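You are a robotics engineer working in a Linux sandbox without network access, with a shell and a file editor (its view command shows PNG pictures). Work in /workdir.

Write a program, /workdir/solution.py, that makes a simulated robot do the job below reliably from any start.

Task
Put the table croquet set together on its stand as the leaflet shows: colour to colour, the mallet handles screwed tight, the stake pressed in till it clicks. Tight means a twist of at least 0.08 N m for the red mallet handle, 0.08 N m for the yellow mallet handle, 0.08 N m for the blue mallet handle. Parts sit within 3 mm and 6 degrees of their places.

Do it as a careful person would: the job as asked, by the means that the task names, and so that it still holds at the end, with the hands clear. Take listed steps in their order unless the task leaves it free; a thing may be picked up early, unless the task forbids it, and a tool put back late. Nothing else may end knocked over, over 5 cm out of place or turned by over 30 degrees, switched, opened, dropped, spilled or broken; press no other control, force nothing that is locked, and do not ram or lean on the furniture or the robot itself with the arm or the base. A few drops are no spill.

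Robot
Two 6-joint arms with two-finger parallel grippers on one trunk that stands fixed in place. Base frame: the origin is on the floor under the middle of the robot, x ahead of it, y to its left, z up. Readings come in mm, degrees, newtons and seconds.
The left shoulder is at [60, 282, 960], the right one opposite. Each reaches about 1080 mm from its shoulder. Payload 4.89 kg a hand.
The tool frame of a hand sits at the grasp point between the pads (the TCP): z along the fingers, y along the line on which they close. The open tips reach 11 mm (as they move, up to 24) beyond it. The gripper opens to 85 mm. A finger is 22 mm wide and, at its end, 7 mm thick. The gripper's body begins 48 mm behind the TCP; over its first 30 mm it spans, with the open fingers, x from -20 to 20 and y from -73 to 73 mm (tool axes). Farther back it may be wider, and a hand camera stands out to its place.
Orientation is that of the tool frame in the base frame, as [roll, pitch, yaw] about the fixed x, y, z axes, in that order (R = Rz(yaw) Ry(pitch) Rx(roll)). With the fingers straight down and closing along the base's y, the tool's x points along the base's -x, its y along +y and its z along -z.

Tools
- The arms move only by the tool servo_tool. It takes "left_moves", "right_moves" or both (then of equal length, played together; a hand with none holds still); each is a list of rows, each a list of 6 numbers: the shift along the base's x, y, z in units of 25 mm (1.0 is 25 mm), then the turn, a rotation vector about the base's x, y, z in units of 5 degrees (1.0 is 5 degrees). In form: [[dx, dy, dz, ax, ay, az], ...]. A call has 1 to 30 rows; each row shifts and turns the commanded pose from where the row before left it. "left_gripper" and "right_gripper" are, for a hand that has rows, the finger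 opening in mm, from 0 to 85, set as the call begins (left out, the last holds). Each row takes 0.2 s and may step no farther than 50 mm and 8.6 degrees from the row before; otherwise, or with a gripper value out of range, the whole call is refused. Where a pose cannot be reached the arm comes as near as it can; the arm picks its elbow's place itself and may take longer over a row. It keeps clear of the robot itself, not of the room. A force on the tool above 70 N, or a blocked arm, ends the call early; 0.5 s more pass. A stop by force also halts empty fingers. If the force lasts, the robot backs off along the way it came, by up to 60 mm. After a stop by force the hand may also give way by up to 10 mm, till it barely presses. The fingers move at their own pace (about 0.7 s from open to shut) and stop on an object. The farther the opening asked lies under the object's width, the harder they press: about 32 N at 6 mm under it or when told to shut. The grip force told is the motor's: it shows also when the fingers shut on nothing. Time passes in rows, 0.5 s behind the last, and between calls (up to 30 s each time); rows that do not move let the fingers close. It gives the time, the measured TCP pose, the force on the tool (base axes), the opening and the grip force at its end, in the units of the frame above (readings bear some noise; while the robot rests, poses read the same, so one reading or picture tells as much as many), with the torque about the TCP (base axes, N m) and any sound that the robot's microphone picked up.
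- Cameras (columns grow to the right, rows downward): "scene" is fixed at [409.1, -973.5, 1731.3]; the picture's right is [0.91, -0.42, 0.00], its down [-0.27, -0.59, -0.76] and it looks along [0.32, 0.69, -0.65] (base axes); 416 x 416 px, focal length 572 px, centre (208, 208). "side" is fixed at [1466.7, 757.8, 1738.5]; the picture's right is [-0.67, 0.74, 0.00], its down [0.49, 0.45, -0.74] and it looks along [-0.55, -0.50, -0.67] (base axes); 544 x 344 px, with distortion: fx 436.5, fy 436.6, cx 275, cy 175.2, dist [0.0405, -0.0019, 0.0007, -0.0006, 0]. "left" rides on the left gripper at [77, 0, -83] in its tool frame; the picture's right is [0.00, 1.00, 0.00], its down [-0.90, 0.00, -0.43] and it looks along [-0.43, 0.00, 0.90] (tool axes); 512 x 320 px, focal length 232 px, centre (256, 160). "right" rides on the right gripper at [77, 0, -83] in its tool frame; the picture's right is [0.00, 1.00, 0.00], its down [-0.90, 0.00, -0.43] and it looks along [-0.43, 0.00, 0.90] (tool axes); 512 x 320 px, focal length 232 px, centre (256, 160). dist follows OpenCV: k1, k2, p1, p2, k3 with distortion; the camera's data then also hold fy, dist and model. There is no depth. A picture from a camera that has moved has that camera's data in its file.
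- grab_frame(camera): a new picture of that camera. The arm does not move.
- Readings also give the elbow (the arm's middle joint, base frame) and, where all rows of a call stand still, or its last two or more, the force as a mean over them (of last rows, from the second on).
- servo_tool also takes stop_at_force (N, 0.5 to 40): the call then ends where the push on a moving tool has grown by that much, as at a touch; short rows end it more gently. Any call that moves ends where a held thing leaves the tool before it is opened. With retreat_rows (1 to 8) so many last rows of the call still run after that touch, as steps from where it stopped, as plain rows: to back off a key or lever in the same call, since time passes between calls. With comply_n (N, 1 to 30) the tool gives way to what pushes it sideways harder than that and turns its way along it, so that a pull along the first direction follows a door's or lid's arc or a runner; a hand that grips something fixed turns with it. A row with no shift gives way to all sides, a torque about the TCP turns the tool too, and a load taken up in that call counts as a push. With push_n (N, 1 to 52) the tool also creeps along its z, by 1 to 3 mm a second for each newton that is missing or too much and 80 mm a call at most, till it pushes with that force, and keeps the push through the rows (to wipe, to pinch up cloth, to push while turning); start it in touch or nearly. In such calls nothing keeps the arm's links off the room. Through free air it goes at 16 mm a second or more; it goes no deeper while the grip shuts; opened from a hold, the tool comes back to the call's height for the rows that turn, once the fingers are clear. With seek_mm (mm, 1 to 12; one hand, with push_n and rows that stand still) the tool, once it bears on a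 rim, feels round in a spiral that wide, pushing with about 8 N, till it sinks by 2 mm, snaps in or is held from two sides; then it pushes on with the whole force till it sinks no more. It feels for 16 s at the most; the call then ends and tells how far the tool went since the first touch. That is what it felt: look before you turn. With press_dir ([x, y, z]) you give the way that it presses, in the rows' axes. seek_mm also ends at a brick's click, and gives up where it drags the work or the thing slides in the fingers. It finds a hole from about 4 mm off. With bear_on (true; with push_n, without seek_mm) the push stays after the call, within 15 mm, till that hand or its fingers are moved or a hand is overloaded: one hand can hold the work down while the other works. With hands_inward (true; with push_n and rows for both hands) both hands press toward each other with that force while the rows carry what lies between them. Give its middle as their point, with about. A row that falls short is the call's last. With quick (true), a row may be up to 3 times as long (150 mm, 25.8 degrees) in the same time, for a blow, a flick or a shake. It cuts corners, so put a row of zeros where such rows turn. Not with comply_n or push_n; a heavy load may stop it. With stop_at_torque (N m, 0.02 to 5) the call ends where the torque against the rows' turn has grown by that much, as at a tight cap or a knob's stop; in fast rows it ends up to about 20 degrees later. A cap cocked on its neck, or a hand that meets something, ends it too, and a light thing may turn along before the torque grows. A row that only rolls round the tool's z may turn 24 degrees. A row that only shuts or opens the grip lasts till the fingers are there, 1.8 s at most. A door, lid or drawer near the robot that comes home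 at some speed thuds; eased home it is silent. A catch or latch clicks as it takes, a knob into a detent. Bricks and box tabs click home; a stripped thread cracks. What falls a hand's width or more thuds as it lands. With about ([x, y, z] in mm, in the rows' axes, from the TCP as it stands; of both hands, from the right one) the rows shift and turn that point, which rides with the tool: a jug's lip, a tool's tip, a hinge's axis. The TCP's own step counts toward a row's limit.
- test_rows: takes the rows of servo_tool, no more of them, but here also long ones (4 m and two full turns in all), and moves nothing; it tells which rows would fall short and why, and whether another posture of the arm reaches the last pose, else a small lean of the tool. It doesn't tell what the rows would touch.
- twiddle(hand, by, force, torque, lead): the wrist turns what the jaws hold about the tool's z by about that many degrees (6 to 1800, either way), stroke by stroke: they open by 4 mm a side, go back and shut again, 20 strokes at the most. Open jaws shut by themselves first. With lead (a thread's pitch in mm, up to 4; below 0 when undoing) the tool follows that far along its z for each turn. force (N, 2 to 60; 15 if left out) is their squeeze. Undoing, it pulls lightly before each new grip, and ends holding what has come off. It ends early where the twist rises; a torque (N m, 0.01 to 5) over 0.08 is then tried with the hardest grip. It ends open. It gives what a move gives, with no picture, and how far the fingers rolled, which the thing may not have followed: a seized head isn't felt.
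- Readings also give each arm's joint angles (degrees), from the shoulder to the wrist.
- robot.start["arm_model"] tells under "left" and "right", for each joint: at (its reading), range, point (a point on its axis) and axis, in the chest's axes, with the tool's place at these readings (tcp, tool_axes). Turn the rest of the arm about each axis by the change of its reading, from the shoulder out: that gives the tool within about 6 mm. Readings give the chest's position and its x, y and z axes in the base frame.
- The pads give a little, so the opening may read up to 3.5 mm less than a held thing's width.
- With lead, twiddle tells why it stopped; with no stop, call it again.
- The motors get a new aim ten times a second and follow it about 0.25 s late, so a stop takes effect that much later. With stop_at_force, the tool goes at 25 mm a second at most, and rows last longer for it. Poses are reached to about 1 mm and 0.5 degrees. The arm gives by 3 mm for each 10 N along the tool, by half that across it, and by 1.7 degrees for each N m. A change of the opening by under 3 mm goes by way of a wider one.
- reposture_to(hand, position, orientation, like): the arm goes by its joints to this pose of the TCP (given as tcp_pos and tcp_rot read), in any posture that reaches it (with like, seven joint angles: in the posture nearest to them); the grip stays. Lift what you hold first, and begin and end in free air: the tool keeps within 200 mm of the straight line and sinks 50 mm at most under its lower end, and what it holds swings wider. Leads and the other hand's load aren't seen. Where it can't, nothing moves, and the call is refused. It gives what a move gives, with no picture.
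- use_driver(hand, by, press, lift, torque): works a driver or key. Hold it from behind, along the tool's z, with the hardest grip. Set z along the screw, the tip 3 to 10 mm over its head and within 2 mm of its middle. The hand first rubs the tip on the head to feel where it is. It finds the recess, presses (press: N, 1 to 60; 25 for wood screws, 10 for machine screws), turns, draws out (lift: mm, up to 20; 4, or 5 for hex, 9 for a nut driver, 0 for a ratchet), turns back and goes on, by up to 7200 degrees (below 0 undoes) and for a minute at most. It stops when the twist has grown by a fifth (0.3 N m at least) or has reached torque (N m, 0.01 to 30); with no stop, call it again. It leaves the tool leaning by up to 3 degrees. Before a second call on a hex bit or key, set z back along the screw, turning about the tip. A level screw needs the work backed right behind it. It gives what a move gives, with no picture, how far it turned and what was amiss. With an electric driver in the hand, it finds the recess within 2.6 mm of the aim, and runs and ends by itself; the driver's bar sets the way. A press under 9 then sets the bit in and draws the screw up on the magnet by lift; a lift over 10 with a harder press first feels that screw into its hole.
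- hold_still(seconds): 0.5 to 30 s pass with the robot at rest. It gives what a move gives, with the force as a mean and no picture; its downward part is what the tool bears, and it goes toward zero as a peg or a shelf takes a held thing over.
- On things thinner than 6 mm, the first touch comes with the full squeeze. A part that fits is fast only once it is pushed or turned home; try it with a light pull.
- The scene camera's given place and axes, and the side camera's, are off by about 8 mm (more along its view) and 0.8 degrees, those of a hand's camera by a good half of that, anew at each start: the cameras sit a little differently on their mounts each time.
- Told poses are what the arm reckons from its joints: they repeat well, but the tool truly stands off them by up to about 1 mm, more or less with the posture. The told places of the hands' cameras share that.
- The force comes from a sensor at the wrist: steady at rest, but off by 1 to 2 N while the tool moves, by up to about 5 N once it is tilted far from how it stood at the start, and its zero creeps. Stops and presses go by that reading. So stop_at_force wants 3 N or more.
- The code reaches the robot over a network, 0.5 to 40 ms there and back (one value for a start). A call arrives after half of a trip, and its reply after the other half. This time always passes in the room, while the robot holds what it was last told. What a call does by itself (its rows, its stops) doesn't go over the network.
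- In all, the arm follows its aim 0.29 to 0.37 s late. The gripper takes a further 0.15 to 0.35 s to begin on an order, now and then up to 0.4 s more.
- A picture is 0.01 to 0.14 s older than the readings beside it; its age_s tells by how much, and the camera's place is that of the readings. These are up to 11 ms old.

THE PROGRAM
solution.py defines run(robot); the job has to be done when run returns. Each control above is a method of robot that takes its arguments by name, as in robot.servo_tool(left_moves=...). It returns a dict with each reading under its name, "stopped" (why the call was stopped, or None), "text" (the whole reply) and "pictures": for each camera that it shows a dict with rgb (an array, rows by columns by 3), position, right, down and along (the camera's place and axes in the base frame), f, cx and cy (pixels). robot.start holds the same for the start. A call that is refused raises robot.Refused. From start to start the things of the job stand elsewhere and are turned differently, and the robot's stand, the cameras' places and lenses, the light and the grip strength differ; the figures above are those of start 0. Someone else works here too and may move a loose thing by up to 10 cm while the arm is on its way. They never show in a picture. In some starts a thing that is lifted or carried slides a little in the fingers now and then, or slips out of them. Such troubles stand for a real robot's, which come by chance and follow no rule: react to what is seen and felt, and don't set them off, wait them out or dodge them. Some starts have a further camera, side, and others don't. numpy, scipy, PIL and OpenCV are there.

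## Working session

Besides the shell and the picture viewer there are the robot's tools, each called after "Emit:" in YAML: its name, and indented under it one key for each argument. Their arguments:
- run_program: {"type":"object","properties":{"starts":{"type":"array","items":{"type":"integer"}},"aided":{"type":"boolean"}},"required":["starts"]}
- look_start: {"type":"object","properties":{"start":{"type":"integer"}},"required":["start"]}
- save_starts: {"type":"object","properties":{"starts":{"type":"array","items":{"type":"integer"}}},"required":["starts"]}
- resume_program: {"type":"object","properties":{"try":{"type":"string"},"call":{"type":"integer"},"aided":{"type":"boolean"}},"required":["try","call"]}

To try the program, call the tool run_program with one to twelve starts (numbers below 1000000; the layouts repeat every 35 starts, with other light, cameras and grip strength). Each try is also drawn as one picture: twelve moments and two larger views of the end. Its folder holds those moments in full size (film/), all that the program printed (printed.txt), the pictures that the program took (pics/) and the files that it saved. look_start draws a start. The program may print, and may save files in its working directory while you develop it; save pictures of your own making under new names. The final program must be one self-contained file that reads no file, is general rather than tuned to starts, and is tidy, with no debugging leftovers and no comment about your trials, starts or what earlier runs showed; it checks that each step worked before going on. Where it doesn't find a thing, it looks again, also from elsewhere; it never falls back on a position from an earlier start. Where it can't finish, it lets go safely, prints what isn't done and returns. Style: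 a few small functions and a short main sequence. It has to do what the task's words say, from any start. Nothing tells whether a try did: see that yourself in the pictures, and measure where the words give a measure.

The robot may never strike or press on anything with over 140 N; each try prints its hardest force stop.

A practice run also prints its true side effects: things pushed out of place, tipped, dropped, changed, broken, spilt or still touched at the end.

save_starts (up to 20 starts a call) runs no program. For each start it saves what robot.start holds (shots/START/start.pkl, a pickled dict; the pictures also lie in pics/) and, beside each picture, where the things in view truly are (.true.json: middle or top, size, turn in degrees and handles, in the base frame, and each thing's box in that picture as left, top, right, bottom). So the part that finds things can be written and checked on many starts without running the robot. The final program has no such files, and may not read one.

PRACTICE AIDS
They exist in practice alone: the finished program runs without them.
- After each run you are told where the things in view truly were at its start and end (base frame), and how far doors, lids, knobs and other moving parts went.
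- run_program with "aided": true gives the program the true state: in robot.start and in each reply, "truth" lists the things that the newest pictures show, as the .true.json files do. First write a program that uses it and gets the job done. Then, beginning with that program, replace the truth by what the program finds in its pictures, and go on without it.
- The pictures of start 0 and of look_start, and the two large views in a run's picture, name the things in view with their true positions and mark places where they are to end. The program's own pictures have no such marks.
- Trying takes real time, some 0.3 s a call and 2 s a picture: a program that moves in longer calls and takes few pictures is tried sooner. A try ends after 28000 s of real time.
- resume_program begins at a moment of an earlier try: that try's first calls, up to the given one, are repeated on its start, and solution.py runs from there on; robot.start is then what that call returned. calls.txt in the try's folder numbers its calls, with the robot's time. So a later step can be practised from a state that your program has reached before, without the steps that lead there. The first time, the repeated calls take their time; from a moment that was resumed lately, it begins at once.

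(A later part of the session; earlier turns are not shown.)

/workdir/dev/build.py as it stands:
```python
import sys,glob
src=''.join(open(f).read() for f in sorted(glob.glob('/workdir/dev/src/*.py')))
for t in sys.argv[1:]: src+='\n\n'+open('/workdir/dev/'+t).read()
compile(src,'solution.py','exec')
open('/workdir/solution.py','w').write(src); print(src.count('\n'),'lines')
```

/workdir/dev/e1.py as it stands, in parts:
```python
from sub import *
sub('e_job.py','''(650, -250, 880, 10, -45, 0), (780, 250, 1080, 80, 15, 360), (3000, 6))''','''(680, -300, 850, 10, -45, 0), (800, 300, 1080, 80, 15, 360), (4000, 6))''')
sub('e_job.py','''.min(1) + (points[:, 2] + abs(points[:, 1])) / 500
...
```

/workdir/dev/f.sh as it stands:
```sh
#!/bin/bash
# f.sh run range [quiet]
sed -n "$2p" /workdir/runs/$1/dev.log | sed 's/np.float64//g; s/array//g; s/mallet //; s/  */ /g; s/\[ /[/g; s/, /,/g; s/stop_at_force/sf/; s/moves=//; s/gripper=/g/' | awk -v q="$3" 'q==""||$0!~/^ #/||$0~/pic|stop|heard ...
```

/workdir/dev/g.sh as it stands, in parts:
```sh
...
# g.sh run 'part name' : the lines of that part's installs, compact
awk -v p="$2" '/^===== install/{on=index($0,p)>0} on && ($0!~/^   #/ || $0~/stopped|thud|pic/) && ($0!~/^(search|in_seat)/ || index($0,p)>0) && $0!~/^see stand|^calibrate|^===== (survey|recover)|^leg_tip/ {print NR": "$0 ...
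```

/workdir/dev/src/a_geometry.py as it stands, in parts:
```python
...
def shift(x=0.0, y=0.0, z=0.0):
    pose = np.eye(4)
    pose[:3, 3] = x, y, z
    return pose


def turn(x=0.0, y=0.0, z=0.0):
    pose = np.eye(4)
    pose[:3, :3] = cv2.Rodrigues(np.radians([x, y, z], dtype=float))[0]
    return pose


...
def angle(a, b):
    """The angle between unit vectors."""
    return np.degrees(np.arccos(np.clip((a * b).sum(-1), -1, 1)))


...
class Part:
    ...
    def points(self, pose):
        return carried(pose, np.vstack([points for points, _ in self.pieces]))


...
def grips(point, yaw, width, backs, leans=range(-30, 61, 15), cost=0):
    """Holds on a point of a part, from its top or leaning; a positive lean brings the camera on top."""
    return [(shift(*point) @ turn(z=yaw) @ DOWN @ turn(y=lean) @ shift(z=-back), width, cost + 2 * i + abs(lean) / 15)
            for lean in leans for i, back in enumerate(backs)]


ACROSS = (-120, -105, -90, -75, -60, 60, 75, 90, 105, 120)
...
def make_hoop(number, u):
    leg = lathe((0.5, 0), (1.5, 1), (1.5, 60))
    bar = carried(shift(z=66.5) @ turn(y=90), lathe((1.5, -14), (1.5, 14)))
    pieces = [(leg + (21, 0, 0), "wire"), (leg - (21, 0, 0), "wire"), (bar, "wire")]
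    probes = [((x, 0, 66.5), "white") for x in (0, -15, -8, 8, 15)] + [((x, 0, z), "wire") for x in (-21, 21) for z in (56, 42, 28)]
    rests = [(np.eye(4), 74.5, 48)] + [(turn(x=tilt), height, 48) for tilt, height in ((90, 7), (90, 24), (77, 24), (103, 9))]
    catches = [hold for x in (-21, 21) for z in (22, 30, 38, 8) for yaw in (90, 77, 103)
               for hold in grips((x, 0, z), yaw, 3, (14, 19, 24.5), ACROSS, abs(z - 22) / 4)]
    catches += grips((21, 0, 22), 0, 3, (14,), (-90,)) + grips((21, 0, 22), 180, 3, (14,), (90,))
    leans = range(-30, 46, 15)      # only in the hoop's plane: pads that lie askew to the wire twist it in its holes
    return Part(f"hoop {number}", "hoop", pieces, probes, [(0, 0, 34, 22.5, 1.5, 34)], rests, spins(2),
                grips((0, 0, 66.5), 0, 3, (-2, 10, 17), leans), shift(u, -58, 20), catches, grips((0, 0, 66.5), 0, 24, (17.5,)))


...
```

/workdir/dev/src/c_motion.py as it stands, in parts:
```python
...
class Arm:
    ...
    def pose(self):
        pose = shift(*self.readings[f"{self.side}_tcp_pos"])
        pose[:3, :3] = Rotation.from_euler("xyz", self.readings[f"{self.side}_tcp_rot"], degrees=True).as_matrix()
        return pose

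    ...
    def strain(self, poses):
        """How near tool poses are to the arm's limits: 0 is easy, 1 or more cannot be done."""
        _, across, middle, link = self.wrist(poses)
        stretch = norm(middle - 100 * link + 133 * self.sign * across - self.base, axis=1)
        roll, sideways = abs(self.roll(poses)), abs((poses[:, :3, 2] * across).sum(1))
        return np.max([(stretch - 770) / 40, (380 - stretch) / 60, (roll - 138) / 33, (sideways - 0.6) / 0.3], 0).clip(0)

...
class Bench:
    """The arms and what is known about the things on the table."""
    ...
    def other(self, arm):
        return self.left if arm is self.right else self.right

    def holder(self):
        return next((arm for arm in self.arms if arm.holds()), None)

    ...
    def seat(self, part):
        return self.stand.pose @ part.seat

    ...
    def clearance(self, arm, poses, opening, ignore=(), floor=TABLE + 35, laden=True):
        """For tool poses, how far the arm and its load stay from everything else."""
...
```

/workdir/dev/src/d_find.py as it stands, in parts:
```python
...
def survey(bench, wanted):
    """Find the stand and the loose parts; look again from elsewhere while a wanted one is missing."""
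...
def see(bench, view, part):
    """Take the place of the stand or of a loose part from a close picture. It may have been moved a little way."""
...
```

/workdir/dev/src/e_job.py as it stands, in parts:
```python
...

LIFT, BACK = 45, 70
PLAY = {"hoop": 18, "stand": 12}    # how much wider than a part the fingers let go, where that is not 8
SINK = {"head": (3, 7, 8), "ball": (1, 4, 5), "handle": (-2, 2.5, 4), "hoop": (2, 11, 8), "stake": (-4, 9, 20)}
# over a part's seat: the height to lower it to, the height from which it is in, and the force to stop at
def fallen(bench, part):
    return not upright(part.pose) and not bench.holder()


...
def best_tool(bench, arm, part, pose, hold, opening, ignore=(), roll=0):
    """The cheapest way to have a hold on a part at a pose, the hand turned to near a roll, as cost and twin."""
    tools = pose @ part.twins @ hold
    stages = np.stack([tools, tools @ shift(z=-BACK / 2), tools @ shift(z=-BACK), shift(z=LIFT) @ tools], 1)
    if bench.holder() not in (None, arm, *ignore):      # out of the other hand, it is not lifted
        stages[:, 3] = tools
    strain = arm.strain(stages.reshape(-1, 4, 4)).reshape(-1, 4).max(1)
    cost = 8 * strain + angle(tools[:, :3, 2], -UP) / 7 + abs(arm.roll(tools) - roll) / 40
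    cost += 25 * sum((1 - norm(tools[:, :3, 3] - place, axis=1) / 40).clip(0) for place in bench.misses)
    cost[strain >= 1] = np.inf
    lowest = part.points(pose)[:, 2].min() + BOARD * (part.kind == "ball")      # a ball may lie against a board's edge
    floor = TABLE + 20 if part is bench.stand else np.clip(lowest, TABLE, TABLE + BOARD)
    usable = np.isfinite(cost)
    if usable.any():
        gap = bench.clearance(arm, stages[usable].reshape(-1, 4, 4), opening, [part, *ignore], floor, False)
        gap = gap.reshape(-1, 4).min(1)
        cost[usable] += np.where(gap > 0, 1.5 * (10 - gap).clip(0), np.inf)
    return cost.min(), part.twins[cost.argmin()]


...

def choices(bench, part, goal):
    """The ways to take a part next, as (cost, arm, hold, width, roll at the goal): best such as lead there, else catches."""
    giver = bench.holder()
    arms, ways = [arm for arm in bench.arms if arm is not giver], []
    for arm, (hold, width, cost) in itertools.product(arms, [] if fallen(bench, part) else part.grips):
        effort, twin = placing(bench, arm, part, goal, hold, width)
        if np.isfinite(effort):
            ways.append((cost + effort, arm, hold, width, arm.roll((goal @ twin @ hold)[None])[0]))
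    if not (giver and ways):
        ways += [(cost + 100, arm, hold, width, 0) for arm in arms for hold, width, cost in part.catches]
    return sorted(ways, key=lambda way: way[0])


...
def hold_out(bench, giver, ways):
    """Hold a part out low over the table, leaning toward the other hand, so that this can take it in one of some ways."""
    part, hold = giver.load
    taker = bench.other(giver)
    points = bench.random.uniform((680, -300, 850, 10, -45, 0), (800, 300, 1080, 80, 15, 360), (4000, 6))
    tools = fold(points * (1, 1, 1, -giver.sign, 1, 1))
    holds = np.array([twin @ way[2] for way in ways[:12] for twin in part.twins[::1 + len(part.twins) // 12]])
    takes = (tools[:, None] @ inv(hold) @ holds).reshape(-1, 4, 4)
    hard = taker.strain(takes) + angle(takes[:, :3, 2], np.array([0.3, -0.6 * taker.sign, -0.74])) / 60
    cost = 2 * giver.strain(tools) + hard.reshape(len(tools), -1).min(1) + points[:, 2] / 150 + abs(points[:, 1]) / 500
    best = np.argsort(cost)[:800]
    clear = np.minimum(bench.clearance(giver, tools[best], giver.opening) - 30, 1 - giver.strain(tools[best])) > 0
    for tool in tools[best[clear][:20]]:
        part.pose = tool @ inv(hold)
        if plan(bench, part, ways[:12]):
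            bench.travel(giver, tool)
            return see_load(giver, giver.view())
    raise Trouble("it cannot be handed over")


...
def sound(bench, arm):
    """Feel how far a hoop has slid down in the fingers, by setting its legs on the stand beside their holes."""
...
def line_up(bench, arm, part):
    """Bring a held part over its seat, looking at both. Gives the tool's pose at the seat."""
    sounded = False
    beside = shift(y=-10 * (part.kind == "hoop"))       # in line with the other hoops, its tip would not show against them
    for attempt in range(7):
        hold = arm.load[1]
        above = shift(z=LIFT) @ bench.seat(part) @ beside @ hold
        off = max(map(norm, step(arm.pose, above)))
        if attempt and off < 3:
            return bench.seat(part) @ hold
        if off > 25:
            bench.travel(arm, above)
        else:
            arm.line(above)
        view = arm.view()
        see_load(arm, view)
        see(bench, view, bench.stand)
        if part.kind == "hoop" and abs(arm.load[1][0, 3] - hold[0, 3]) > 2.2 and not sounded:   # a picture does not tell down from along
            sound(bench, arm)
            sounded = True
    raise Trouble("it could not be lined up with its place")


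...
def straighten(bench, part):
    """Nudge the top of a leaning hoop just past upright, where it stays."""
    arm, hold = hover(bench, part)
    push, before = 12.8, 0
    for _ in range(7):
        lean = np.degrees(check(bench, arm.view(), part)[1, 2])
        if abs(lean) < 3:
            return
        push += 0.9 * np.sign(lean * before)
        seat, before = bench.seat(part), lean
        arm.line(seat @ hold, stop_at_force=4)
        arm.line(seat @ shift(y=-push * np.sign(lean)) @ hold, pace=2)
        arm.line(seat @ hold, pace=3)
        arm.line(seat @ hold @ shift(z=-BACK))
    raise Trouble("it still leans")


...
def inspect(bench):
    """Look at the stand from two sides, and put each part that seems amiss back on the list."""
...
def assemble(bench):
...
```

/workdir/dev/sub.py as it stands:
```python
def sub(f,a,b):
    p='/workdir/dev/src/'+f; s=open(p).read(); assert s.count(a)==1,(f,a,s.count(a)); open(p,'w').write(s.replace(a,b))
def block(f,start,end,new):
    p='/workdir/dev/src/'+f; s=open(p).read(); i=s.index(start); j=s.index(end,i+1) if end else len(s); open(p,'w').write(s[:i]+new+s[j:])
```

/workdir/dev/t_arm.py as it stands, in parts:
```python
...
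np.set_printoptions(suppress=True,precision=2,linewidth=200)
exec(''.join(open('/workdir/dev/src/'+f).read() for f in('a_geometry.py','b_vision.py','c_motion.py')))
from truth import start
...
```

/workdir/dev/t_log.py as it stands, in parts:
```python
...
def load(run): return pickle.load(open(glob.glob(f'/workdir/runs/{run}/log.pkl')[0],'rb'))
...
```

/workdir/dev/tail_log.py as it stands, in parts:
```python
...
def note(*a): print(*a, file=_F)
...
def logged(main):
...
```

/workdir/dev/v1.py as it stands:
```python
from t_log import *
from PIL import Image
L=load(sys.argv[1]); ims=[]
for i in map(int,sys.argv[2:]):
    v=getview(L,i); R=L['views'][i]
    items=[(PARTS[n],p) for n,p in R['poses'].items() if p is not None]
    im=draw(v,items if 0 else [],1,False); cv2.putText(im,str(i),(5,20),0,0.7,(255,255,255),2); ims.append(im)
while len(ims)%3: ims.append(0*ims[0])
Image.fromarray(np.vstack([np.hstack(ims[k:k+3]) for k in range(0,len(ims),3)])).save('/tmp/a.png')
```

```bash
cd /workdir/dev; python3 - <<'E'
from sub import *
sub('a_geometry.py','''    catches = [hold for x in (-21, 21) for z in (22, 30, 38, 8) for yaw in (90, 77, 103)
               for hold in grips((x, 0, z), yaw, 3, (14, 19, 24.5), ACROSS, abs(z - 22) / 4)]''',
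'''    catches = [hold for x in (-21, 21) for z in (22, 30, 38, 46, 8)
               for hold in grips((x, 0, z), 90, 3, (14, 19, 24.5), ACROSS, abs(z - 22) / 4)]''')
sub('e_job.py','''def choices(bench, part, goal):''','''def levelled(hoop):
    """The catches of a fallen hoop that lies a little aslant, turned about the leg till both fingertips are equally high."""
    slant = np.degrees(np.arctan2(hoop.pose[2, 1], hoop.pose[2, 0])) % 180 - 90
    turns = {s: shift(21 * s) @ turn(z=slant * (abs(slant) < 30)) @ shift(-21 * s) for s in (-1, 1)}
    return [(turns[np.sign(hold[0, 3])] @ hold, width, cost) for hold, width, cost in hoop.catches]


def choices(bench, part, goal):''')
sub('e_job.py','''        ways += [(cost + 100, arm, hold, width, 0) for arm in arms for hold, width, cost in part.catches]''',
'''        catches = levelled(part) if part.kind == "hoop" and fallen(bench, part) else part.catches
        ways += [(cost + 100, arm, hold, width, 0) for arm in arms for hold, width, cost in catches]''')
# hand-over margin
sub('e_job.py','''LIFT, BACK = 45, 70
''','''LIFT, BACK = 45, 70
BERTH = 30                          # how far from all else the hands stay when one hands a part to the other
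''')
sub('e_job.py','''    if bench.holder() not in (None, arm, *ignore):      # out of the other hand, it is not lifted
        stages[:, 3] = tools''','''    handed = bench.holder() not in (None, arm, *ignore)
    if handed:      # out of the other hand, it is not lifted
        stages[:, 3] = tools''')
sub('e_job.py','''        gap = bench.clearance(arm, stages[usable].reshape(-1, 4, 4), opening, [part, *ignore], floor, False)
        gap = gap.reshape(-1, 4).min(1)''','''        poses = stages[usable].reshape(-1, 4, 4)
        gap = bench.clearance(arm, poses, opening, [part, *ignore], floor, False)
        if handed:
            gap = np.minimum(gap, bench.clearance(arm, poses, opening, [part, bench.other(arm)]) - 0.7 * BERTH)
        gap = gap.reshape(-1, 4).min(1)''')
block('e_job.py','''    takes = (tools[:, None] @ inv(hold) @ holds)''','''        part.pose = tool @ inv(hold)''','''    takes = (tools[:, None] @ inv(hold) @ holds).reshape(-1, 4, 4)
    hard = taker.strain(takes) + angle(takes[:, :3, 2], np.array([0.3, -0.6 * taker.sign, -0.74])) / 60
    hard = hard.reshape(len(tools), -1)
    best = np.argsort(2 * giver.strain(tools) + hard.min(1) + points[:, 2] / 150 + abs(points[:, 1]) / 500)[:800]
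    tools, takes = tools[best], takes[best * len(holds) + hard[best].argmin(1)]
    gaps = [bench.clearance(taker, takes @ shift(z=-back), 30, [part, giver]) for back in (0, BACK)]
    clear = np.min([bench.clearance(giver, tools, giver.opening), *gaps], 0) > BERTH
    for tool in tools[clear & (giver.strain(tools) < 1)][:20]:
''')
# fresh look after sounding
sub('e_job.py','''    sounded = False
    beside''','''    seen = sounded = False
    beside''')
sub('e_job.py','''    for attempt in range(7):
        hold = arm.load[1]''','''    for _ in range(7):
        hold = arm.load[1]''')
sub('e_job.py','''        if attempt and off < 3:''','''        if seen and off < 3:''')
sub('e_job.py','''        see(bench, view, bench.stand)
        if part.kind == "hoop" and abs(arm.load[1][0, 3] - hold[0, 3]) > 2.2 and not sounded:   # a picture does not tell down from along
            sound(bench, arm)
            sounded = True''','''        see(bench, view, bench.stand)
        seen = sounded or part.kind != "hoop" or abs(arm.load[1][0, 3] - hold[0, 3]) < 2.2
        if not seen:        # it has slid, and a picture does not tell down from along
            sound(bench, arm)
            sounded = True''')
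E
sed -n '/^def hold_out/,/^def approach/p' src/e_job.py; grep -h '^leg_tip' ../runs/038_start*/dev.log | sed 's/np.float64//g' | awk -F'[(),]+' '{print $2}' | sort -n | uniq -c | tr '\n' ';' | tr -s ' '; grep -c '^sound' ../runs/038_start*/dev.log | tr '\n' ' '; grep -h '^hold_out' ../runs/03[3-8]_start*/dev.log | cut -c1-100
```

```text
def hold_out(bench, giver, ways):
    """Hold a part out low over the table, leaning toward the other hand, so that this can take it in one of some ways."""
    part, hold = giver.load
    taker = bench.other(giver)
    points = bench.random.uniform((680, -300, 850, 10, -45, 0), (800, 300, 1080, 80, 15, 360), (4000, 6))
    tools = fold(points * (1, 1, 1, -giver.sign, 1, 1))
    holds = np.array([twin @ way[2] for way in ways[:12] for twin in part.twins[::1 + len(part.twins) // 12]])
    takes = (tools[:, None] @ inv(hold) @ holds).reshape(-1, 4, 4)
    hard = taker.strain(takes) + angle(takes[:, :3, 2], np.array([0.3, -0.6 * taker.sign, -0.74])) / 60
    hard = hard.reshape(len(tools), -1)
    best = np.argsort(2 * giver.strain(tools) + hard.min(1) + points[:, 2] / 150 + abs(points[:, 1]) / 500)[:800]
    tools, takes = tools[best], takes[best * len(holds) + hard[best].argmin(1)]
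    gaps = [bench.clearance(taker, takes @ shift(z=-back), 30, [part, giver]) for back in (0, BACK)]
    clear = np.min([bench.clearance(giver, tools, giver.opening), *gaps], 0) > BERTH
    for tool in tools[clear & (giver.strain(tools) < 1)][:20]:
        part.pose = tool @ inv(hold)
        if plan(bench, part, ways[:12]):
            bench.travel(giver, tool)
            return see_load(giver, giver.view())
    raise Trouble("it cannot be handed over")


def approach(bench, part, goal):
 1 -3.0; 1 -2.75; 3 -2.25; 1 -2.0; 3 -1.75; 3 -1.25; 1 -1.0; 1 -0.75; 6 -0.5; 1 -0.25; 3 -0.0; 1 0.0; 4 0.25; 4 0.5; 4 0.75; 4 1.0; 4 1.25; 2 1.75; 3 2.25; 1 2.5; 1 2.75; 1 3.0; 1 4.75;../runs/038_start245/dev.log:2 ../runs/038_start246/dev.log:0 ../runs/038_start247/dev.log:0 ../runs/038_start248/dev.log:2 ../runs/038_start250/dev.log:1 ../runs/038_start251/dev.log:1 ../runs/038_start252/dev.log:2 ../runs/038_start253/dev.log:2 ../runs/038_start254/dev.log:1 ../runs/038_start256/dev.log:0 ../runs/038_start258/dev.log:1 ../runs/038_start262/dev.log:0 hold_out TROUBLE it slipped out of the fingers []
hold_out right [653.7  11.2 896.7] z [-0.16, 0.31, -0.94] 
hold_out left [659.4  44.3 898.3] z [-0.2, -0.57, -0.8] 
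hold_out right [728.4   9.1 899.7] z [0.34, 0.62, -0.71] 
hold_out left [710.9  53.  941.2] z [0.61, -0.64, -0.46] 
hold_out left [734.2 -25.9 895.4] z [-0.18, -0.55, -0.82] 
hold_out left [727.  -40.5 880.7] z [-0.04, -0.52, -0.85] 
hold_out left [ 666.1 -219.6  942.6] z [0.49, -0.87, -0.11] 
hold_out left [779.3 -15.  910. ] z [0.66, -0.37, -0.66] 
hold_out left [665.1  31.1 890.8] z [0.61, -0.59, -0.53] 
hold_out right [722.   51.1 893.3] z [0.32, 0.71, -0.63] 
hold_out right [687.4   2.8 900.9] z [0.63, 0.59, -0.5] 
hold_out left [657.6 -23.3 904.6] z [0.65, -0.43, -0.63] 
hold_out left [714.1 -20.  891.5] z [-0.11, -0.25, -0.96] 
hold_out left [742.8   4.5 894.9] z [0.61, -0.37, -0.7] 
hold_out right [770.1  22.6 887.6] z [0.42, 0.3, -0.85] 
hold_out right [716.8 -30.5 900.8] z [0.15, 0.63, -0.76] 
hold_out TROUBLE it slipped out of the fingers []
hold_out right [708.2   5.8 930.4] z [0.59, 0.73, -0.34] 
hold_out right [727.6 -24.9 915.4] z [0.64, 0.33, -0.69] 
hold_out right [726.9  24.9 897.6] z [0.68, 0.37, -0.63] 
hold_out right [775.  -21.9 946.7] z [0.66, 0.44, -0.61] 
hold_out right [743.9   9.1 899. ] z [0.43, 0.32, -0.84] 
hold_out right [674.  -16.7 881.5] z [0.6, 0.34, -0.72] 
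hold_out right [718.2 -29.  911.5] z [0.13, 0.38, -0.92] 
hold_out right [741.6  32.3 906.3] z [-0.18, 0.56, -0.81] 
hold_out right [729.9  26.  887.3] z [0.61, 0.7, -0.39] 
hold_out right [ 722.3  -12.  1001. ] z [0.58, 0.69, -0.43] 
hold_out right [770.    9.8 883.7] z [0.62, 0.34, -0.71] 
hold_out right [667.2 126.5 927.8] z [0.5, 0.84, -0.23] 
hold_out right [776.2 104.3 929.3] z [0.5, 0.8, -0.34] 
hold_out right [773.8 -19.1 989.6] z [0.58, 0.69, -0.42] 
hold_out left [734.1   2.4 891. ] z [0.49, -0.48, -0.73] 
hold_out right [697.6 -42.  897.3] z [0.34, 0.62, -0.71] 
hold_out right [656.3 -20.5 949.9] z [0.61, 0.67, -0.42] 
hold_out right [713.1  52.7 908.2] z [0.6, 0.72, -0.35] 
hold_out right [757.2  60.1 894. ] z [0.58, 0.73, -0.36] 
hold_out right [765.8 119.2 898.8] z [0.47, 0.77, -0.43] 
hold_out right [722.9  30.8 937.6] z [0.58, 0.72, -0.37] 
hold_out right [693.6  28.8 978. ] z [0.57, 0.71, -0.41] 
hold_out right [ 688.1   17.6 1031.4] z [0.51, 0.71, -0.49] 
hold_out right [779.1 -51.3 889.3] z [0.49, 0.62, -0.61] 
hold_out TROUBLE it slipped out of the fingers []
hold_out left [750.6  11.  884.5] z [0.48, -0.68, -0.55] 
hold_out left [685.9 -14.4 914.5] z [0.11, -0.18, -0.98] 
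hold_out left [765.9  -0.7 886.9] z [0.14, -0.27, -0.95] 
hold_out left [681.9  71.  880.5] z [0.7, -0.2, -0.69] 
hold_out left [662.9 -23.  949.8] z [0.26, -0.19, -0.95] 
hold_out left [765.6 -25.8 892.8] z [0.2, -0.2, -0.96] 
hold_out left [711.2 119.  892.1] z [0.19, -0.23, -0.95] 
hold_out left [735.6 -13.  884.9] z [0.35, -0.21, -0.91] 
hold_out left [774.9 -23.9 946.2] z [0.35, -0.21, -0.91] 
hold_out left [666.5 -49.3 892.7] z [0.65, -0.18, -0.74] 
hold_out left [758.2  10.6 943. ] z [0.34, -0.28, -0.9] 
hold_out left [718.5   0.4 883.3] z [0.51, -0.26, -0.82] 
hold_out right [695.2  54.5 942.7] z [-0.22, 0.41, -0.89] 
hold_out right [686.9  89.9 872.4] z [0.48, 0.62, -0.62] 
hold_out TROUBLE it slipped out of the fingers []
hold_out right [ 724.  -250.4  886.6] z [-0.13, 0.61, -0.78] 
```

```bash
cd /workdir/dev; cat > tail_resume.py <<'E'
_find_parts = find_parts
_FIRST = [True]
def find_parts(bench, views, parts):
    if _FIRST[0]:
        for p in bench.parts:
            if p.kind == 'head': p.pose, p.mounted = bench.seat(p), True
        parts = [p for p in parts if p.kind != 'head']
    return _find_parts(bench, views, parts)
def _resumed(robot):
    bench = Bench(robot); survey(bench, bench.parts); _FIRST[0] = False
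    for p in bench.parts: p.done = p.mounted
    note('DONE', [p.name for p in bench.parts if p.done])
    assemble(bench); inspect(bench)
    print([p.name for p in bench.parts if not p.done])
run = logged(_resumed)
_MAXFAIL = 4
E
python3 build.py tail_log.py tail_job.py tail_resume.py
```

```text
1657 lines
```

Emit:
resume_program:
  try: "041_start314"
  call: 253
  aided: true

```text
start 314: the program ran to its end; ended at 1021 s after 129 calls; force stops 0; side effects: none; picture: runs/042_start314/film.png
truly, at the start (base frame, mm): croquet stand middle [791.0, 10.0, 758.0], turned -8.0 degrees; red mallet head middle [662.0, 546.0, 753.0], turned 14.0 degrees; red croquet ball middle [696.0, 156.0, 756.0], turned -19.0 degrees; yellow mallet head middle [905.0, 387.0, 761.0], turned -178.0 degrees; yellow croquet ball middle [661.0, 349.0, 764.0], turned -52.0 degrees; blue mallet head middle [802.0, 386.0, 761.0], turned -84.0 degrees; blue croquet ball middle [838.0, 174.0, 756.0], turned -167.0 degrees; wire hoop middle [674.0, -227.0, 782.0], turned -95.0 degrees; wire hoop middle [749.0, -234.0, 782.0], turned -95.0 degrees; wire hoop middle [664.0, -337.0, 782.0], turned -95.0 degrees; wire hoop middle [738.0, -344.0, 782.0], turned -95.0 degrees; red mallet handle middle [851.0, -329.0, 849.0], turned -95.0 degrees; yellow mallet handle middle [863.0, -210.0, 849.0], turned -95.0 degrees; blue mallet handle middle [857.0, -270.0, 849.0], turned -95.0 degrees; striped stake middle [846.0, -389.0, 803.0], turned -95.0 degrees; croquet parts board middle [765.0, -291.0, 751.0], turned -95.0 degrees
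truly, at the end (base frame, mm): croquet stand middle [717.0, 10.0, 758.0], turned 1.0 degrees; red mallet head middle [629.0, 58.0, 773.0], turned 3.0 degrees; red croquet ball middle [629.0, 2.0, 778.0], turned -48.0 degrees; yellow mallet head middle [690.0, 52.0, 797.0], turned 47.0 degrees; yellow croquet ball middle [717.0, 4.0, 778.0], turned -81.0 degrees; blue mallet head middle [804.0, 62.0, 773.0], turned -177.0 degrees; blue croquet ball middle [805.0, 6.0, 778.0], turned -165.0 degrees; wire hoop middle [672.0, -48.0, 794.0], turned 1.0 degrees; wire hoop middle [614.0, -50.0, 794.0], turned 1.0 degrees; wire hoop middle [823.0, -46.0, 794.0], turned 1.0 degrees; wire hoop middle [766.0, -47.0, 794.0], turned -178.0 degrees; red mallet handle middle [629.0, 58.0, 875.0], turned -58.0 degrees; yellow mallet handle middle [703.0, -46.0, 772.0], turned 1.0 degrees; blue mallet handle middle [804.0, 62.0, 875.0], turned -77.0 degrees; striped stake middle [719.0, -48.0, 816.0], turned -64.0 degrees; croquet parts board middle [765.0, -291.0, 751.0], turned -96.0 degrees
hoop 3: it slipped out of the fingers
['yellow mallet handle', 'hoop 1']
```

```bash
cd /workdir/dev; n=$(grep -n '^DONE' ../runs/042_start314/dev.log | cut -d: -f1); W=190 ./f.sh 042_start314 "$n,\$" | grep -v '^search\|^see stand\|^leg_tip' | head -150
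```

```text
DONE ['red head','yellow mallet head','blue mallet head','red ball','yellow ball','blue ball','red mallet handle','yellow mallet handle','blue mallet handle','hoop 1','hoop 2']
===== install hoop 3 real 927
 #23 t817 R23 -> [674.5,-150.4,871.8] [-180,0,144] F [1.0,-0.1,0.6] o 0.0
 #24 pic 10 right
see hoop 3 [0.98] at [673. -148. 747.] err [0.6 0.3 0.5] tilt 90.3/90 dyaw -0.2 
 #25 t822 R20 -> [672.5,-143.4,870.2] [180,0,-96] F [0.8,-0.8,0.1] o 0.0
 #26 pic 11 right
see hoop 3 [0.94] at [672. -148. 746.] err [0.1 0.1 0.2] tilt 90.3/90 dyaw -0.3 
locate hoop 3 at [672. -148. 746.] err [0.5 0.1 0. ] tilt 89.4/90 dyaw -0.0 
plan hoop 3 right hold [24.5 18.7 22. ] z [-0.18,-0.98,-0.0] w 3 o 11 
 #27 t827 R17 Rg11.0 -> [680.3,-170.9,838.3] [180,-1,165] F [1.0,-0.9,0.8] o 10.9
 #28 pic 12 right
study hoop 3 at [673. -148. 746.] err [0.7 0.3 0. ] tilt 89.4/90 dyaw -0.1 
 #29 t828 R4 -> [678.9,-171.2,808.6] [180,-1,165] F [0.8,-0.5,-0.4] o 10.9
 #30 t830 R4 sf=6 -> [679.6,-170.3,772.1] [-180,0,164] F [1.2,-1.1,0.9] o 10.9 stopped in row 4 (right hand): the force on the tool changed by as much as was asked; the commanded pose now li
 #31 t832 R1 Rg0.0 -> [679.7,-170.5,774.5] [-180,0,164] F [-0.2,-0.9,5.8] o 0.0
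 #32 t833 R1 Rg11.0 -> [679.7,-170.5,774.7] [-180,0,164] F [0.7,-1.0,0.0] o 10.9
 #33 t835 R6 -> [679.9,-170.5,842.1] [-180,0,164] F [0.7,-1.4,-0.5] o 10.9
 #34 t837 R5 -> [676.3,-150.4,869.4] [-180,0,144] F [0.9,-1.2,0.3] o 10.9
 #35 pic 13 right
see hoop 3 [0.96] at [673. -147. 746.] err [0.8 -0.5 0.1] tilt 89.4/90 dyaw -0.6 
 #36 t842 R20 -> [673.5,-143.1,869.5] [180,0,-96] F [0.9,-1.5,-0.3] o 10.9
 #37 pic 14 right
see hoop 3 [0.96] at [672. -147. 746.] err [0.5 -0.4 -0.2] tilt 89.4/90 dyaw -0.3 
locate hoop 3 at [673. -148. 746.] err [0.7 -0.5 0. ] tilt 89.6/90 dyaw -0.5 
plan hoop 3 right hold [-16.5 24.1 22. ] z [-0.18,-0.98,-0.0] w 3 o 11 
 #38 t847 R17 -> [691.1,-132.1,836.2] [180,-1,165] F [0.2,-0.9,0.5] o 10.9
 #39 pic 15 right
study hoop 3 at [673. -147. 746.] err [0.7 -0.4 0.1] tilt 89.6/90 dyaw -0.6 
 #40 t848 R4 -> [690.0,-130.9,807.0] [180,0,164] F [0.6,-0.8,0.1] o 10.9
 #41 t851 R5 sf=6 -> [690.2,-130.6,764.3] [180,0,164] F [0.5,-1.4,1.7] o 10.9 stopped in row 4 (right hand): the force on the tool changed by as much as was asked; the commanded pose now lie
 #42 t852 R3 push_n=12 -> [690.2,-130.6,764.2] [180,0,164] F [-2.5,-1.9,11.9] o 10.9
 #43 t855 R8 push_n=12 Rg2.0 -> [690.6,-130.2,764.1] [180,0,164] F [0.4,-1.4,13.0] o 2.9
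grasp hoop 3 tare -0.1 o 2.9 [2.5s]
 #44 t856 R5 -> [690.2,-130.5,767.7] [180,0,164] F [1.7,-0.8,0.5] o 1.9 stopped in row 3 (right hand): the held thing left the tool; the commanded pose is now the measured one
FAILED it slipped out of the fingers
===== recover hoop 3 real 983
===== survey real 983
 #45 t860 L18 -> [665.8,86.0,1089.9] [-180,0,-180] F [-0.4,0.1,-0.3] o 0.0
 #46 pic 16 left
 #47 t863 L12 -> [785.2,285.2,1089.7] [-180,0,-180] F [-0.1,-0.3,-0.2] o 0.0
 #48 pic 17 left
 #49 t866 L12 -> [666.8,465.2,1090.0] [180,0,180] F [0.2,-0.2,-0.4] o 0.0
 #50 pic 18 left
 #51 t870 R16 -> [665.7,-114.5,1089.1] [-180,0,-180] F [0.5,-1.0,0.1] o 1.9
 #52 pic 19 right
 #53 t874 R13 -> [806.6,-313.9,1090.2] [180,0,180] F [1.1,-0.1,0.6] o 1.9
 #54 pic 20 right
 #55 t876 R11 -> [665.9,-463.8,1089.8] [180,0,-180] F [1.0,-0.8,0.0] o 1.9
 #56 pic 21 right
in_seat red ball [0.77] [-0.2 -0.2 -0. ] lean 0.0 at [630. 3. 778.] err [0.7 -0.4 -0. ] 
in_seat yellow ball [0.74] [-0.2 -0.2 -0.2] lean -0.0 at [718. 4. 778.] err [0.7 -0. -0.2] 
in_seat blue ball [0.86] [-0. 0. -0.3] lean -0.0 at [806. 5. 778.] err [0.8 -0.6 -0.3] 
in_seat hoop 1 [0.76] [-0.1 -0. 0.1] lean -0.8 at [614. -50. 794.] err [-0.5 0.1 0.1] tilt 0.8/0 dyaw -0.2 
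in_seat hoop 2 [0.67] [0.1 -0.1 0.1] lean 0.9 at [672. -48. 794.] err [-0.3 -0.1 0.1] tilt 0.9/2 dyaw -0.2 
===== install hoop 3 real 1018
 #57 t889 R18 -> [675.7,-152.1,870.8] [-180,0,144] F [0.6,-1.2,0.2] o 1.9
 #58 pic 22 right
see hoop 3 [0.97] at [673. -148. 746.] err [0.9 0.2 0.3] tilt 90.4/90 dyaw -0.7 
 #59 t894 R20 -> [673.8,-143.4,870.6] [-180,0,-96] F [1.3,-1.5,-0.7] o 1.9
 #60 pic 23 right
see hoop 3 [0.96] at [673. -148. 747.] err [0.6 -0. 0.5] tilt 90.5/90 dyaw -0.8 
locate hoop 3 at [673. -148. 746.] err [0.8 0.2 -0. ] tilt 89.8/90 dyaw -0.6 
plan hoop 3 right hold [-16.5 24.1 22. ] z [-0.18,-0.98,-0.0] w 3 o 11 
 #61 t899 R17 Rg11.0 -> [690.5,-131.7,837.7] [-180,0,164] F [1.1,-0.9,0.2] o 11.2
 #62 pic 24 right
study hoop 3 at [673. -148. 746.] err [0.8 0. 0.1] tilt 89.8/90 dyaw -0.6 
 #63 t900 R4 -> [689.4,-131.1,805.9] [-180,0,164] F [0.5,-1.2,-0.2] o 11.2
 #64 t903 R5 sf=6 -> [689.9,-131.4,764.3] [-180,0,164] F [1.0,-1.2,1.1] o 11.2 stopped in row 5 (right hand): the force on the tool changed by as much as was asked; the commanded pose now li
 #65 t904 R3 push_n=12 -> [689.9,-131.3,764.2] [-180,0,164] F [-2.5,-2.7,13.6] o 11.2
 #66 t906 R8 push_n=12 Rg2.0 -> [691.2,-129.5,767.0] [180,0,164] F [1.5,-0.4,2.9] o 1.6 stopped in row 5 (right hand): the held thing left the tool; the commanded pose is now the measured on
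 #67 t907 R1 Rg11.0 -> [691.2,-129.2,767.1] [180,0,164] F [0.8,0.0,3.1] o 10.9
 #68 t909 R6 -> [690.8,-130.3,836.2] [180,0,164] F [0.5,-1.3,0.1] o 10.9
 #69 t911 R5 -> [676.2,-150.5,869.7] [-180,0,144] F [1.1,-1.1,-0.6] o 10.9
 #70 pic 25 right
see hoop 3 [0.97] at [671. -152. 746.] err [0.7 -0.7 0.5] tilt 89.8/90 dyaw 0.3 
 #71 t915 R20 -> [671.1,-147.3,869.5] [180,0,-96] F [1.2,-1.8,0.2] o 10.9
 #72 pic 26 right
see hoop 3 [0.97] at [670. -152. 746.] err [0.1 -0.6 0.1] tilt 89.8/90 dyaw 0.4 
locate hoop 3 at [671. -152. 746.] err [0.5 -0.7 0.3] tilt 89.2/90 dyaw 0.5 
plan hoop 3 right hold [24.9 20.9 58.3] z [-0.16,-0.85,-0.5] w 3 o 11 
 #73 t921 R18 -> [609.0,-152.2,832.3] [-180,29,160] F [-0.3,-0.5,0.3] o 10.9
 #74 pic 27 right
study hoop 3 at [670. -151. 746.] err [0.2 -0.2 0.2] tilt 89.2/90 dyaw 0.5 
 #75 t923 R4 -> [622.5,-154.9,807.0] [-180,29,160] F [-0.9,-0.5,-0.1] o 10.9
 #76 t925 R5 sf=6 -> [639.6,-162.8,774.4] [-180,29,160] F [-0.2,-0.8,-0.8] o 10.9 stopped in row 3 (right hand): the force on the tool changed by as much as was asked; the commanded pose now
 #77 t926 R3 push_n=12 -> [640.8,-162.4,774.3] [-180,29,160] F [-5.4,-0.7,10.4] o 10.9
 #78 t929 R8 push_n=12 Rg2.0 -> [641.4,-162.5,773.9] [-180,29,160] F [-5.7,-0.1,10.6] o 3.2
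grasp hoop 3 tare 0.1 o 3.2 [3.3s]
 #79 t930 R5 -> [641.6,-163.3,797.2] [-180,29,160] F [-0.1,-0.9,-0.4] o 3.2
 #80 t932 R4 -> [641.2,-162.4,819.2] [-180,29,160] F [-0.1,-1.2,-0.5] o 3.2
 #81 t936 R18 -> [740.9,-80.9,862.1] [180,-60,80] F [0.9,-2.6,0.4] o 3.2
 #82 pic 28 right
see_load [0.83] at [766. -56. 840.] err [-0.3 -1.3 2.2] tilt 0.3/1 dyaw -1.1 hold [-25.9 -23.3 55.9] 
 #83 t938 R4 -> [740.1,-69.2,838.4] [-180,-60,78] F [1.2,-2.8,0.1] o 3.2
 #84 t939 R3 -> [739.1,-69.7,837.6] [-179,-60,78] F [1.9,-2.4,0.4] o 3.2
 #85 t940 R3 -> [740.3,-70.4,837.5] [-180,-60,79] F [1.0,-2.9,0.0] o 3.2
 #86 t942 R7 sf=8 -> [740.1,-70.2,832.3] [180,-60,79] F [1.7,-2.0,-0.2] o 3.2 stopped in row 4 (right hand): the force on the tool changed by as much as was asked; the commanded pose now lie
 #87 t943 R3 -> [739.8,-69.1,837.2] [-179,-60,78] F [1.4,-2.3,-0.1] o 3.2
 #88 t944 R4 -> [739.7,-80.0,861.4] [-179,-60,78] F [1.3,-2.1,0.2] o 3.2
 #89 pic 29 right
see_load [0.81] at [765. -56. 840.] err [-0.2 -0.9 2.6] tilt 0.5/2 dyaw -0.6 hold [-25.8 -23.6 55.4] 
 #90 t946 R4 -> [739.9,-69.8,837.2] [-180,-60,78] F [1.0,-3.1,0.2] o 3.2
 #91 t948 R7 sf=8 -> [739.9,-70.3,818.2] [-180,-61,78] F [0.3,-2.2,2.9] o 3.2
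 #92 t949 R1 Rg21.0 -> [740.1,-70.3,817.1] [-180,-61,78] F [1.2,-2.7,1.1] o 20.8
 #93 t951 R6 -> [728.0,-130.2,851.2] [-180,-61,78] F [1.8,-2.4,-0.2] o 20.8
 #94 t956 R20 Rg24.0 -> [764.6,-45.8,914.4] [180,0,-179] F [0.5,-1.3,-0.6] o 24.0
 #95 pic 30 right
in_seat hoop 3 [0.88] [0. -0.1 0. ] lean 0.3 at [766. -46. 794.] err [-0.1 -0.1 0. ] tilt 0.3/0 dyaw -0.8 
===== install hoop 4 real 1110
plan hoop 4 right hold [0. 0. 64.5] z [0.0,0.0,-1.0] w 3 o 21 
 #96 t960 R16 -> [662.5,-339.2,882.3] [-180,0,84] F [0.6,-0.9,-0.4] o 24.0
 #97 pic 31 right
see hoop 4 [0.77] at [663. -337. 782.] err [-1. -0.7 0. ] tilt 0.1/3 dyaw -0.7 
 #98 t961 R4 -> [663.6,-336.5,852.3] [-180,0,83] F [0.7,-1.2,-0.4] o 24.0
 #99 t964 R4 sf=6 -> [662.7,-336.6,812.8] [-180,0,83] F [0.5,-1.7,-0.1] o 24.0
 #100 t965 R1 Rg0.0 -> [662.7,-336.6,812.9] [-180,0,83] F [1.1,-1.9,0.6] o 2.9
grasp hoop 4 tare 0.4 o 2.9 
 #101 t967 R5 -> [662.6,-336.8,840.8] [-180,0,83] F [0.9,-1.4,-0.6] o 2.9
 #102 t968 R3 -> [662.9,-336.1,857.7] [-180,0,83] F [0.8,-1.1,0.0] o 2.9
 #103 t972 R16 -> [823.7,-56.1,869.9] [-180,0,-179] F [0.9,-1.0,-0.6] o 2.9
 #104 pic 32 right
see_load [] at [824. -56. 839.] err [1.4 -0.1 0. ] tilt 0.2/0 dyaw 0.1 hold [-0.6 -0.1 64.9] 
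 #105 t974 R4 -> [823.0,-45.6,847.0] [-180,0,-179] F [1.3,-1.6,-0.4] o 2.9
 #106 t976 R8 sf=8 -> [823.4,-45.6,826.9] [180,0,-179] F [0.8,-1.6,-0.3] o 2.9
 #107 t977 R1 Rg21.0 -> [823.3,-45.6,826.9] [180,0,-179] F [0.9,-1.3,-0.3] o 20.8
 #108 t979 R6 -> [823.0,-46.0,896.6] [180,0,-179] F [0.9,-1.4,-0.5] o 20.8
 #109 t980 R3 Rg24.0 -> [823.6,-45.9,914.3] [-180,0,-179] F [1.2,-1.0,-0.9] o 24.0
 #110 pic 33 right
in_seat hoop 4 [0.87] [-0. -0.1 -0. ] lean -1.8 at [824. -47. 794.] err [0.9 -0.6 -0. ] tilt 1.8/2 dyaw 0.0 
===== install stake real 1145
plan stake right hold [-0. 0. 98.] z [0.0,-0.0,-1.0] w 14 o 32 
 #111 t985 R17 Rg32.0 -> [846.4,-389.6,917.5] [180,0,165] F [0.2,-1.3,-0.3] o 32.0
 #112 pic 34 right
see stake [0.69] at [846. -390. 803.] err [0.8 0.3 0. ] tilt 0.1/0 
 #113 t986 R4 -> [846.2,-389.5,886.1] [-180,0,165] F [1.1,-1.1,0.1] o 32.0
 #114 t989 R4 sf=6 -> [845.9,-389.7,847.2] [-180,0,165] F [0.9,-1.0,-0.2] o 32.0
 #115 t990 R1 Rg0.0 -> [845.9,-389.7,847.3] [-180,0,165] F [1.2,-1.2,0.1] o 13.6
grasp stake tare -0.1 o 13.6 
 #116 t992 R5 -> [845.8,-389.8,875.0] [-180,0,165] F [0.7,-1.2,-0.6] o 13.6
 #117 t993 R3 -> [845.7,-389.4,892.9] [-180,0,165] F [1.2,-1.0,-0.2] o 13.6
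 #118 t998 R19 -> [718.8,-46.9,904.2] [180,0,-164] F [1.7,-1.4,-0.1] o 13.6
 #119 pic 35 right
see_load [0.73] at [718. -47. 860.] err [0.4 -0.3 -0. ] tilt 0.4/0 hold [0.1 0.3 98.3] 
 #120 t1000 R4 -> [718.7,-47.2,882.6] [180,1,-164] F [1.3,-1.7,-0.2] o 13.6
 #121 t1002 R9 sf=20 -> [719.3,-47.3,860.2] [180,0,-164] F [-1.7,-2.7,9.7] o 13.6 heard: snap
 #122 t1004 R1 Rg22.0 -> [719.2,-47.4,860.2] [180,1,-164] F [1.1,-1.4,0.3] o 22.4
 #123 t1006 R6 -> [719.1,-47.5,925.9] [180,0,-164] F [0.9,-1.7,-0.7] o 22.4
 #124 pic 36 right
in_seat stake [0.63] [-0.1 0. -0. ] lean 0.0 at [719. -48. 816.] err [-0. 0.5 -0. ] tilt 0.0/0 
```

```bash
cd /workdir/dev; n=$(grep -n 'pic 36' ../runs/042_start314/dev.log | cut -d: -f1); W=190 ./f.sh 042_start314 "$n,\$"; python3 v1.py 042_start314 27 28 30 32 33 35 36 37 38
```

```text
 #124 pic 36 right
see stand [0.83] at [718. 10. 758.] err [0.9 0.4 0. ] dyaw 0.1 
in_seat stake [0.63] [-0.1 0. -0. ] lean 0.0 at [719. -48. 816.] err [-0. 0.5 -0. ] tilt 0.0/0 
 #125 t1011 R21 -> [659.8,-460.2,1089.1] [180,0,-180] F [0.9,-1.3,-0.8] o 22.4
 #126 t1016 L20 -> [727.5,43.6,1035.4] [-180,0,73] F [-0.2,-0.1,-0.3] o 0.0
 #127 pic 37 left
 #128 t1021 L24 -> [702.4,-3.7,999.4] [180,0,-137] F [-0.6,-0.2,-0.1] o 0.0
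 #129 pic 38 left
see stand [0.78] at [717. 9. 758.] err [0.2 -0.6 0. ] dyaw 0.3 
in_seat red ball [0.89] [-0.1 0. -0.1] lean -0.0 at [629. 1. 778.] err [0.2 -0.6 -0.1] 
in_seat yellow ball [0.8] [-0.2 0. -0.1] lean 0.0 at [717. 3. 778.] err [0.1 -0.5 -0.1] 
in_seat blue ball [0.85] [-0.2 0. -0.1] lean 0.0 at [805. 6. 778.] err [0.1 -0.5 -0.1] 
in_seat red handle [0.72] [-0.1 0.2 -8.9] lean 0.3 at [628. 58. 875.] err [-0.7 0.1 0. ] tilt 0.4/0 
in_seat yellow handle [0.01] [0. -0. -9.] lean -0.0 at [716. 59. 875.] err [13.1 105.3 103. ] tilt 0.0/104 
in_seat blue handle [0.7] [-0.3 0.1 -9.1] lean 0.0 at [803. 62. 875.] err [-0.6 -0.4 -0.1] tilt 0.2/0 
in_seat hoop 1 [0.38] [0.1 0.1 0. ] lean -0.2 at [614. -51. 794.] err [-0.3 -1. 0. ] tilt 0.2/0 dyaw 0.3 
in_seat hoop 2 [0.4] [-0. 0. 0.] lean 1.4 at [672. -49. 794.] err [-0.5 -0.8 0. ] tilt 1.4/2 dyaw 0.3 
in_seat hoop 3 [0.53] [0. 0.1 0. ] lean -0.4 at [766. -48. 794.] err [-0.5 -0.7 0. ] tilt 0.4/0 dyaw -0.6 
in_seat hoop 4 [0.58] [-0.3 -0. 0.1] lean -2.1 at [823. -47. 794.] err [0.1 -1.4 0. ] tilt 2.1/2 dyaw 0.3 
in_seat stake [0.52] [-0.1 -0.1 0. ] lean -0.0 at [718. -49. 816.] err [-0.6 -0.6 0. ] tilt 0.0/0 
real time 1202 cpu 34
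```

View /tmp/a.png

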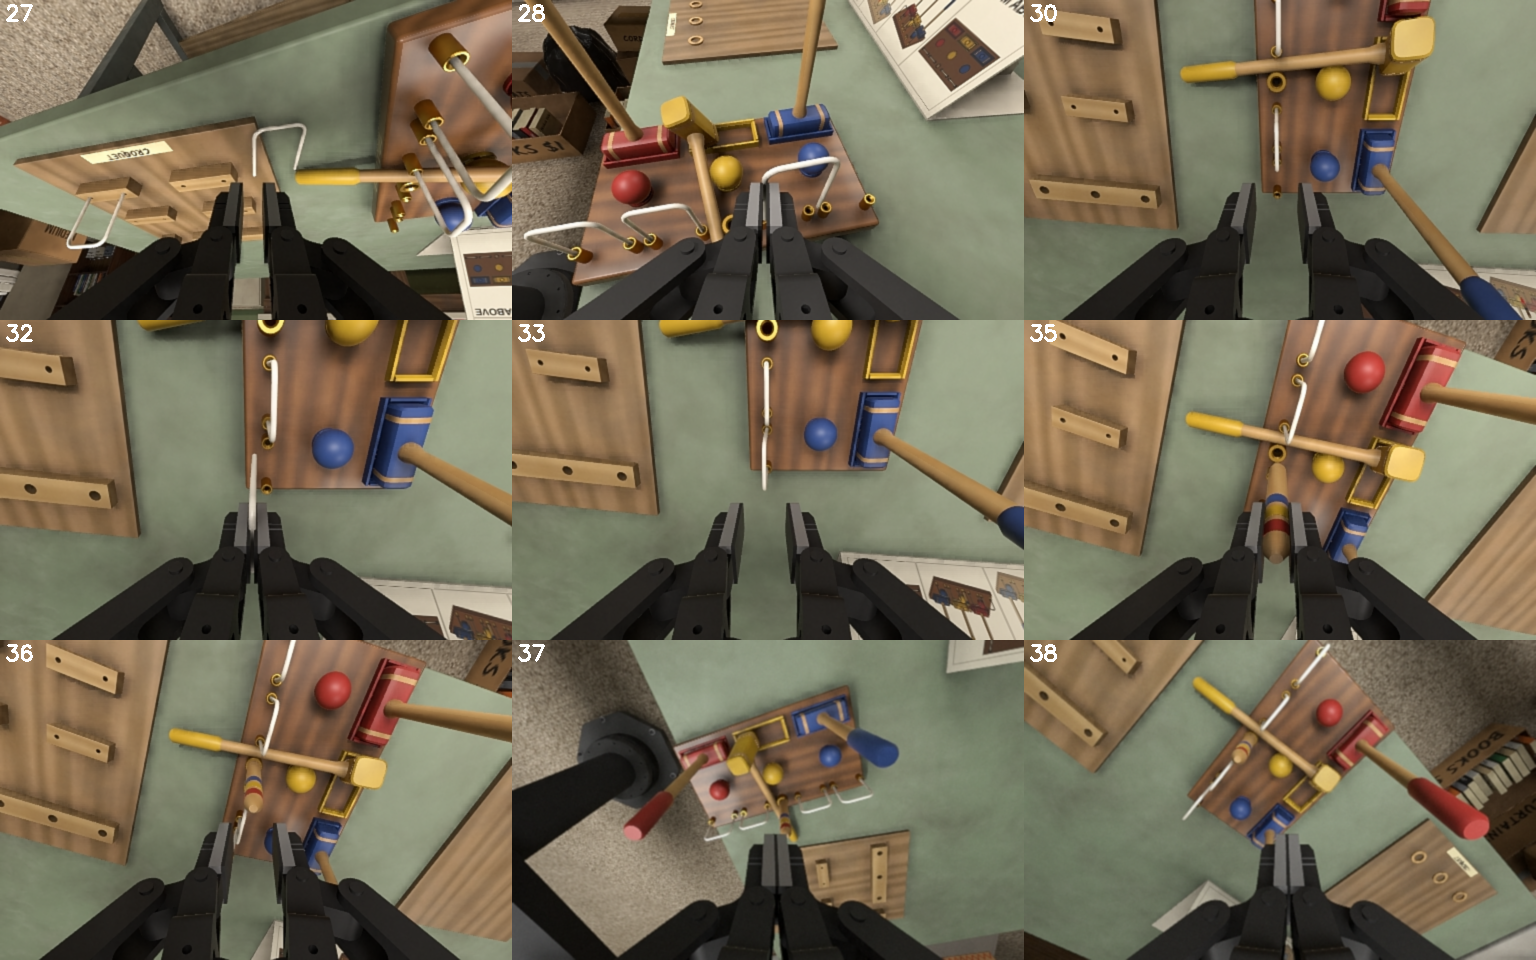

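```bash
cd /workdir/dev; python3 v1.py 042_start314 3 6 7 8 9 10 16 19 22
```

```text
(no output)
```

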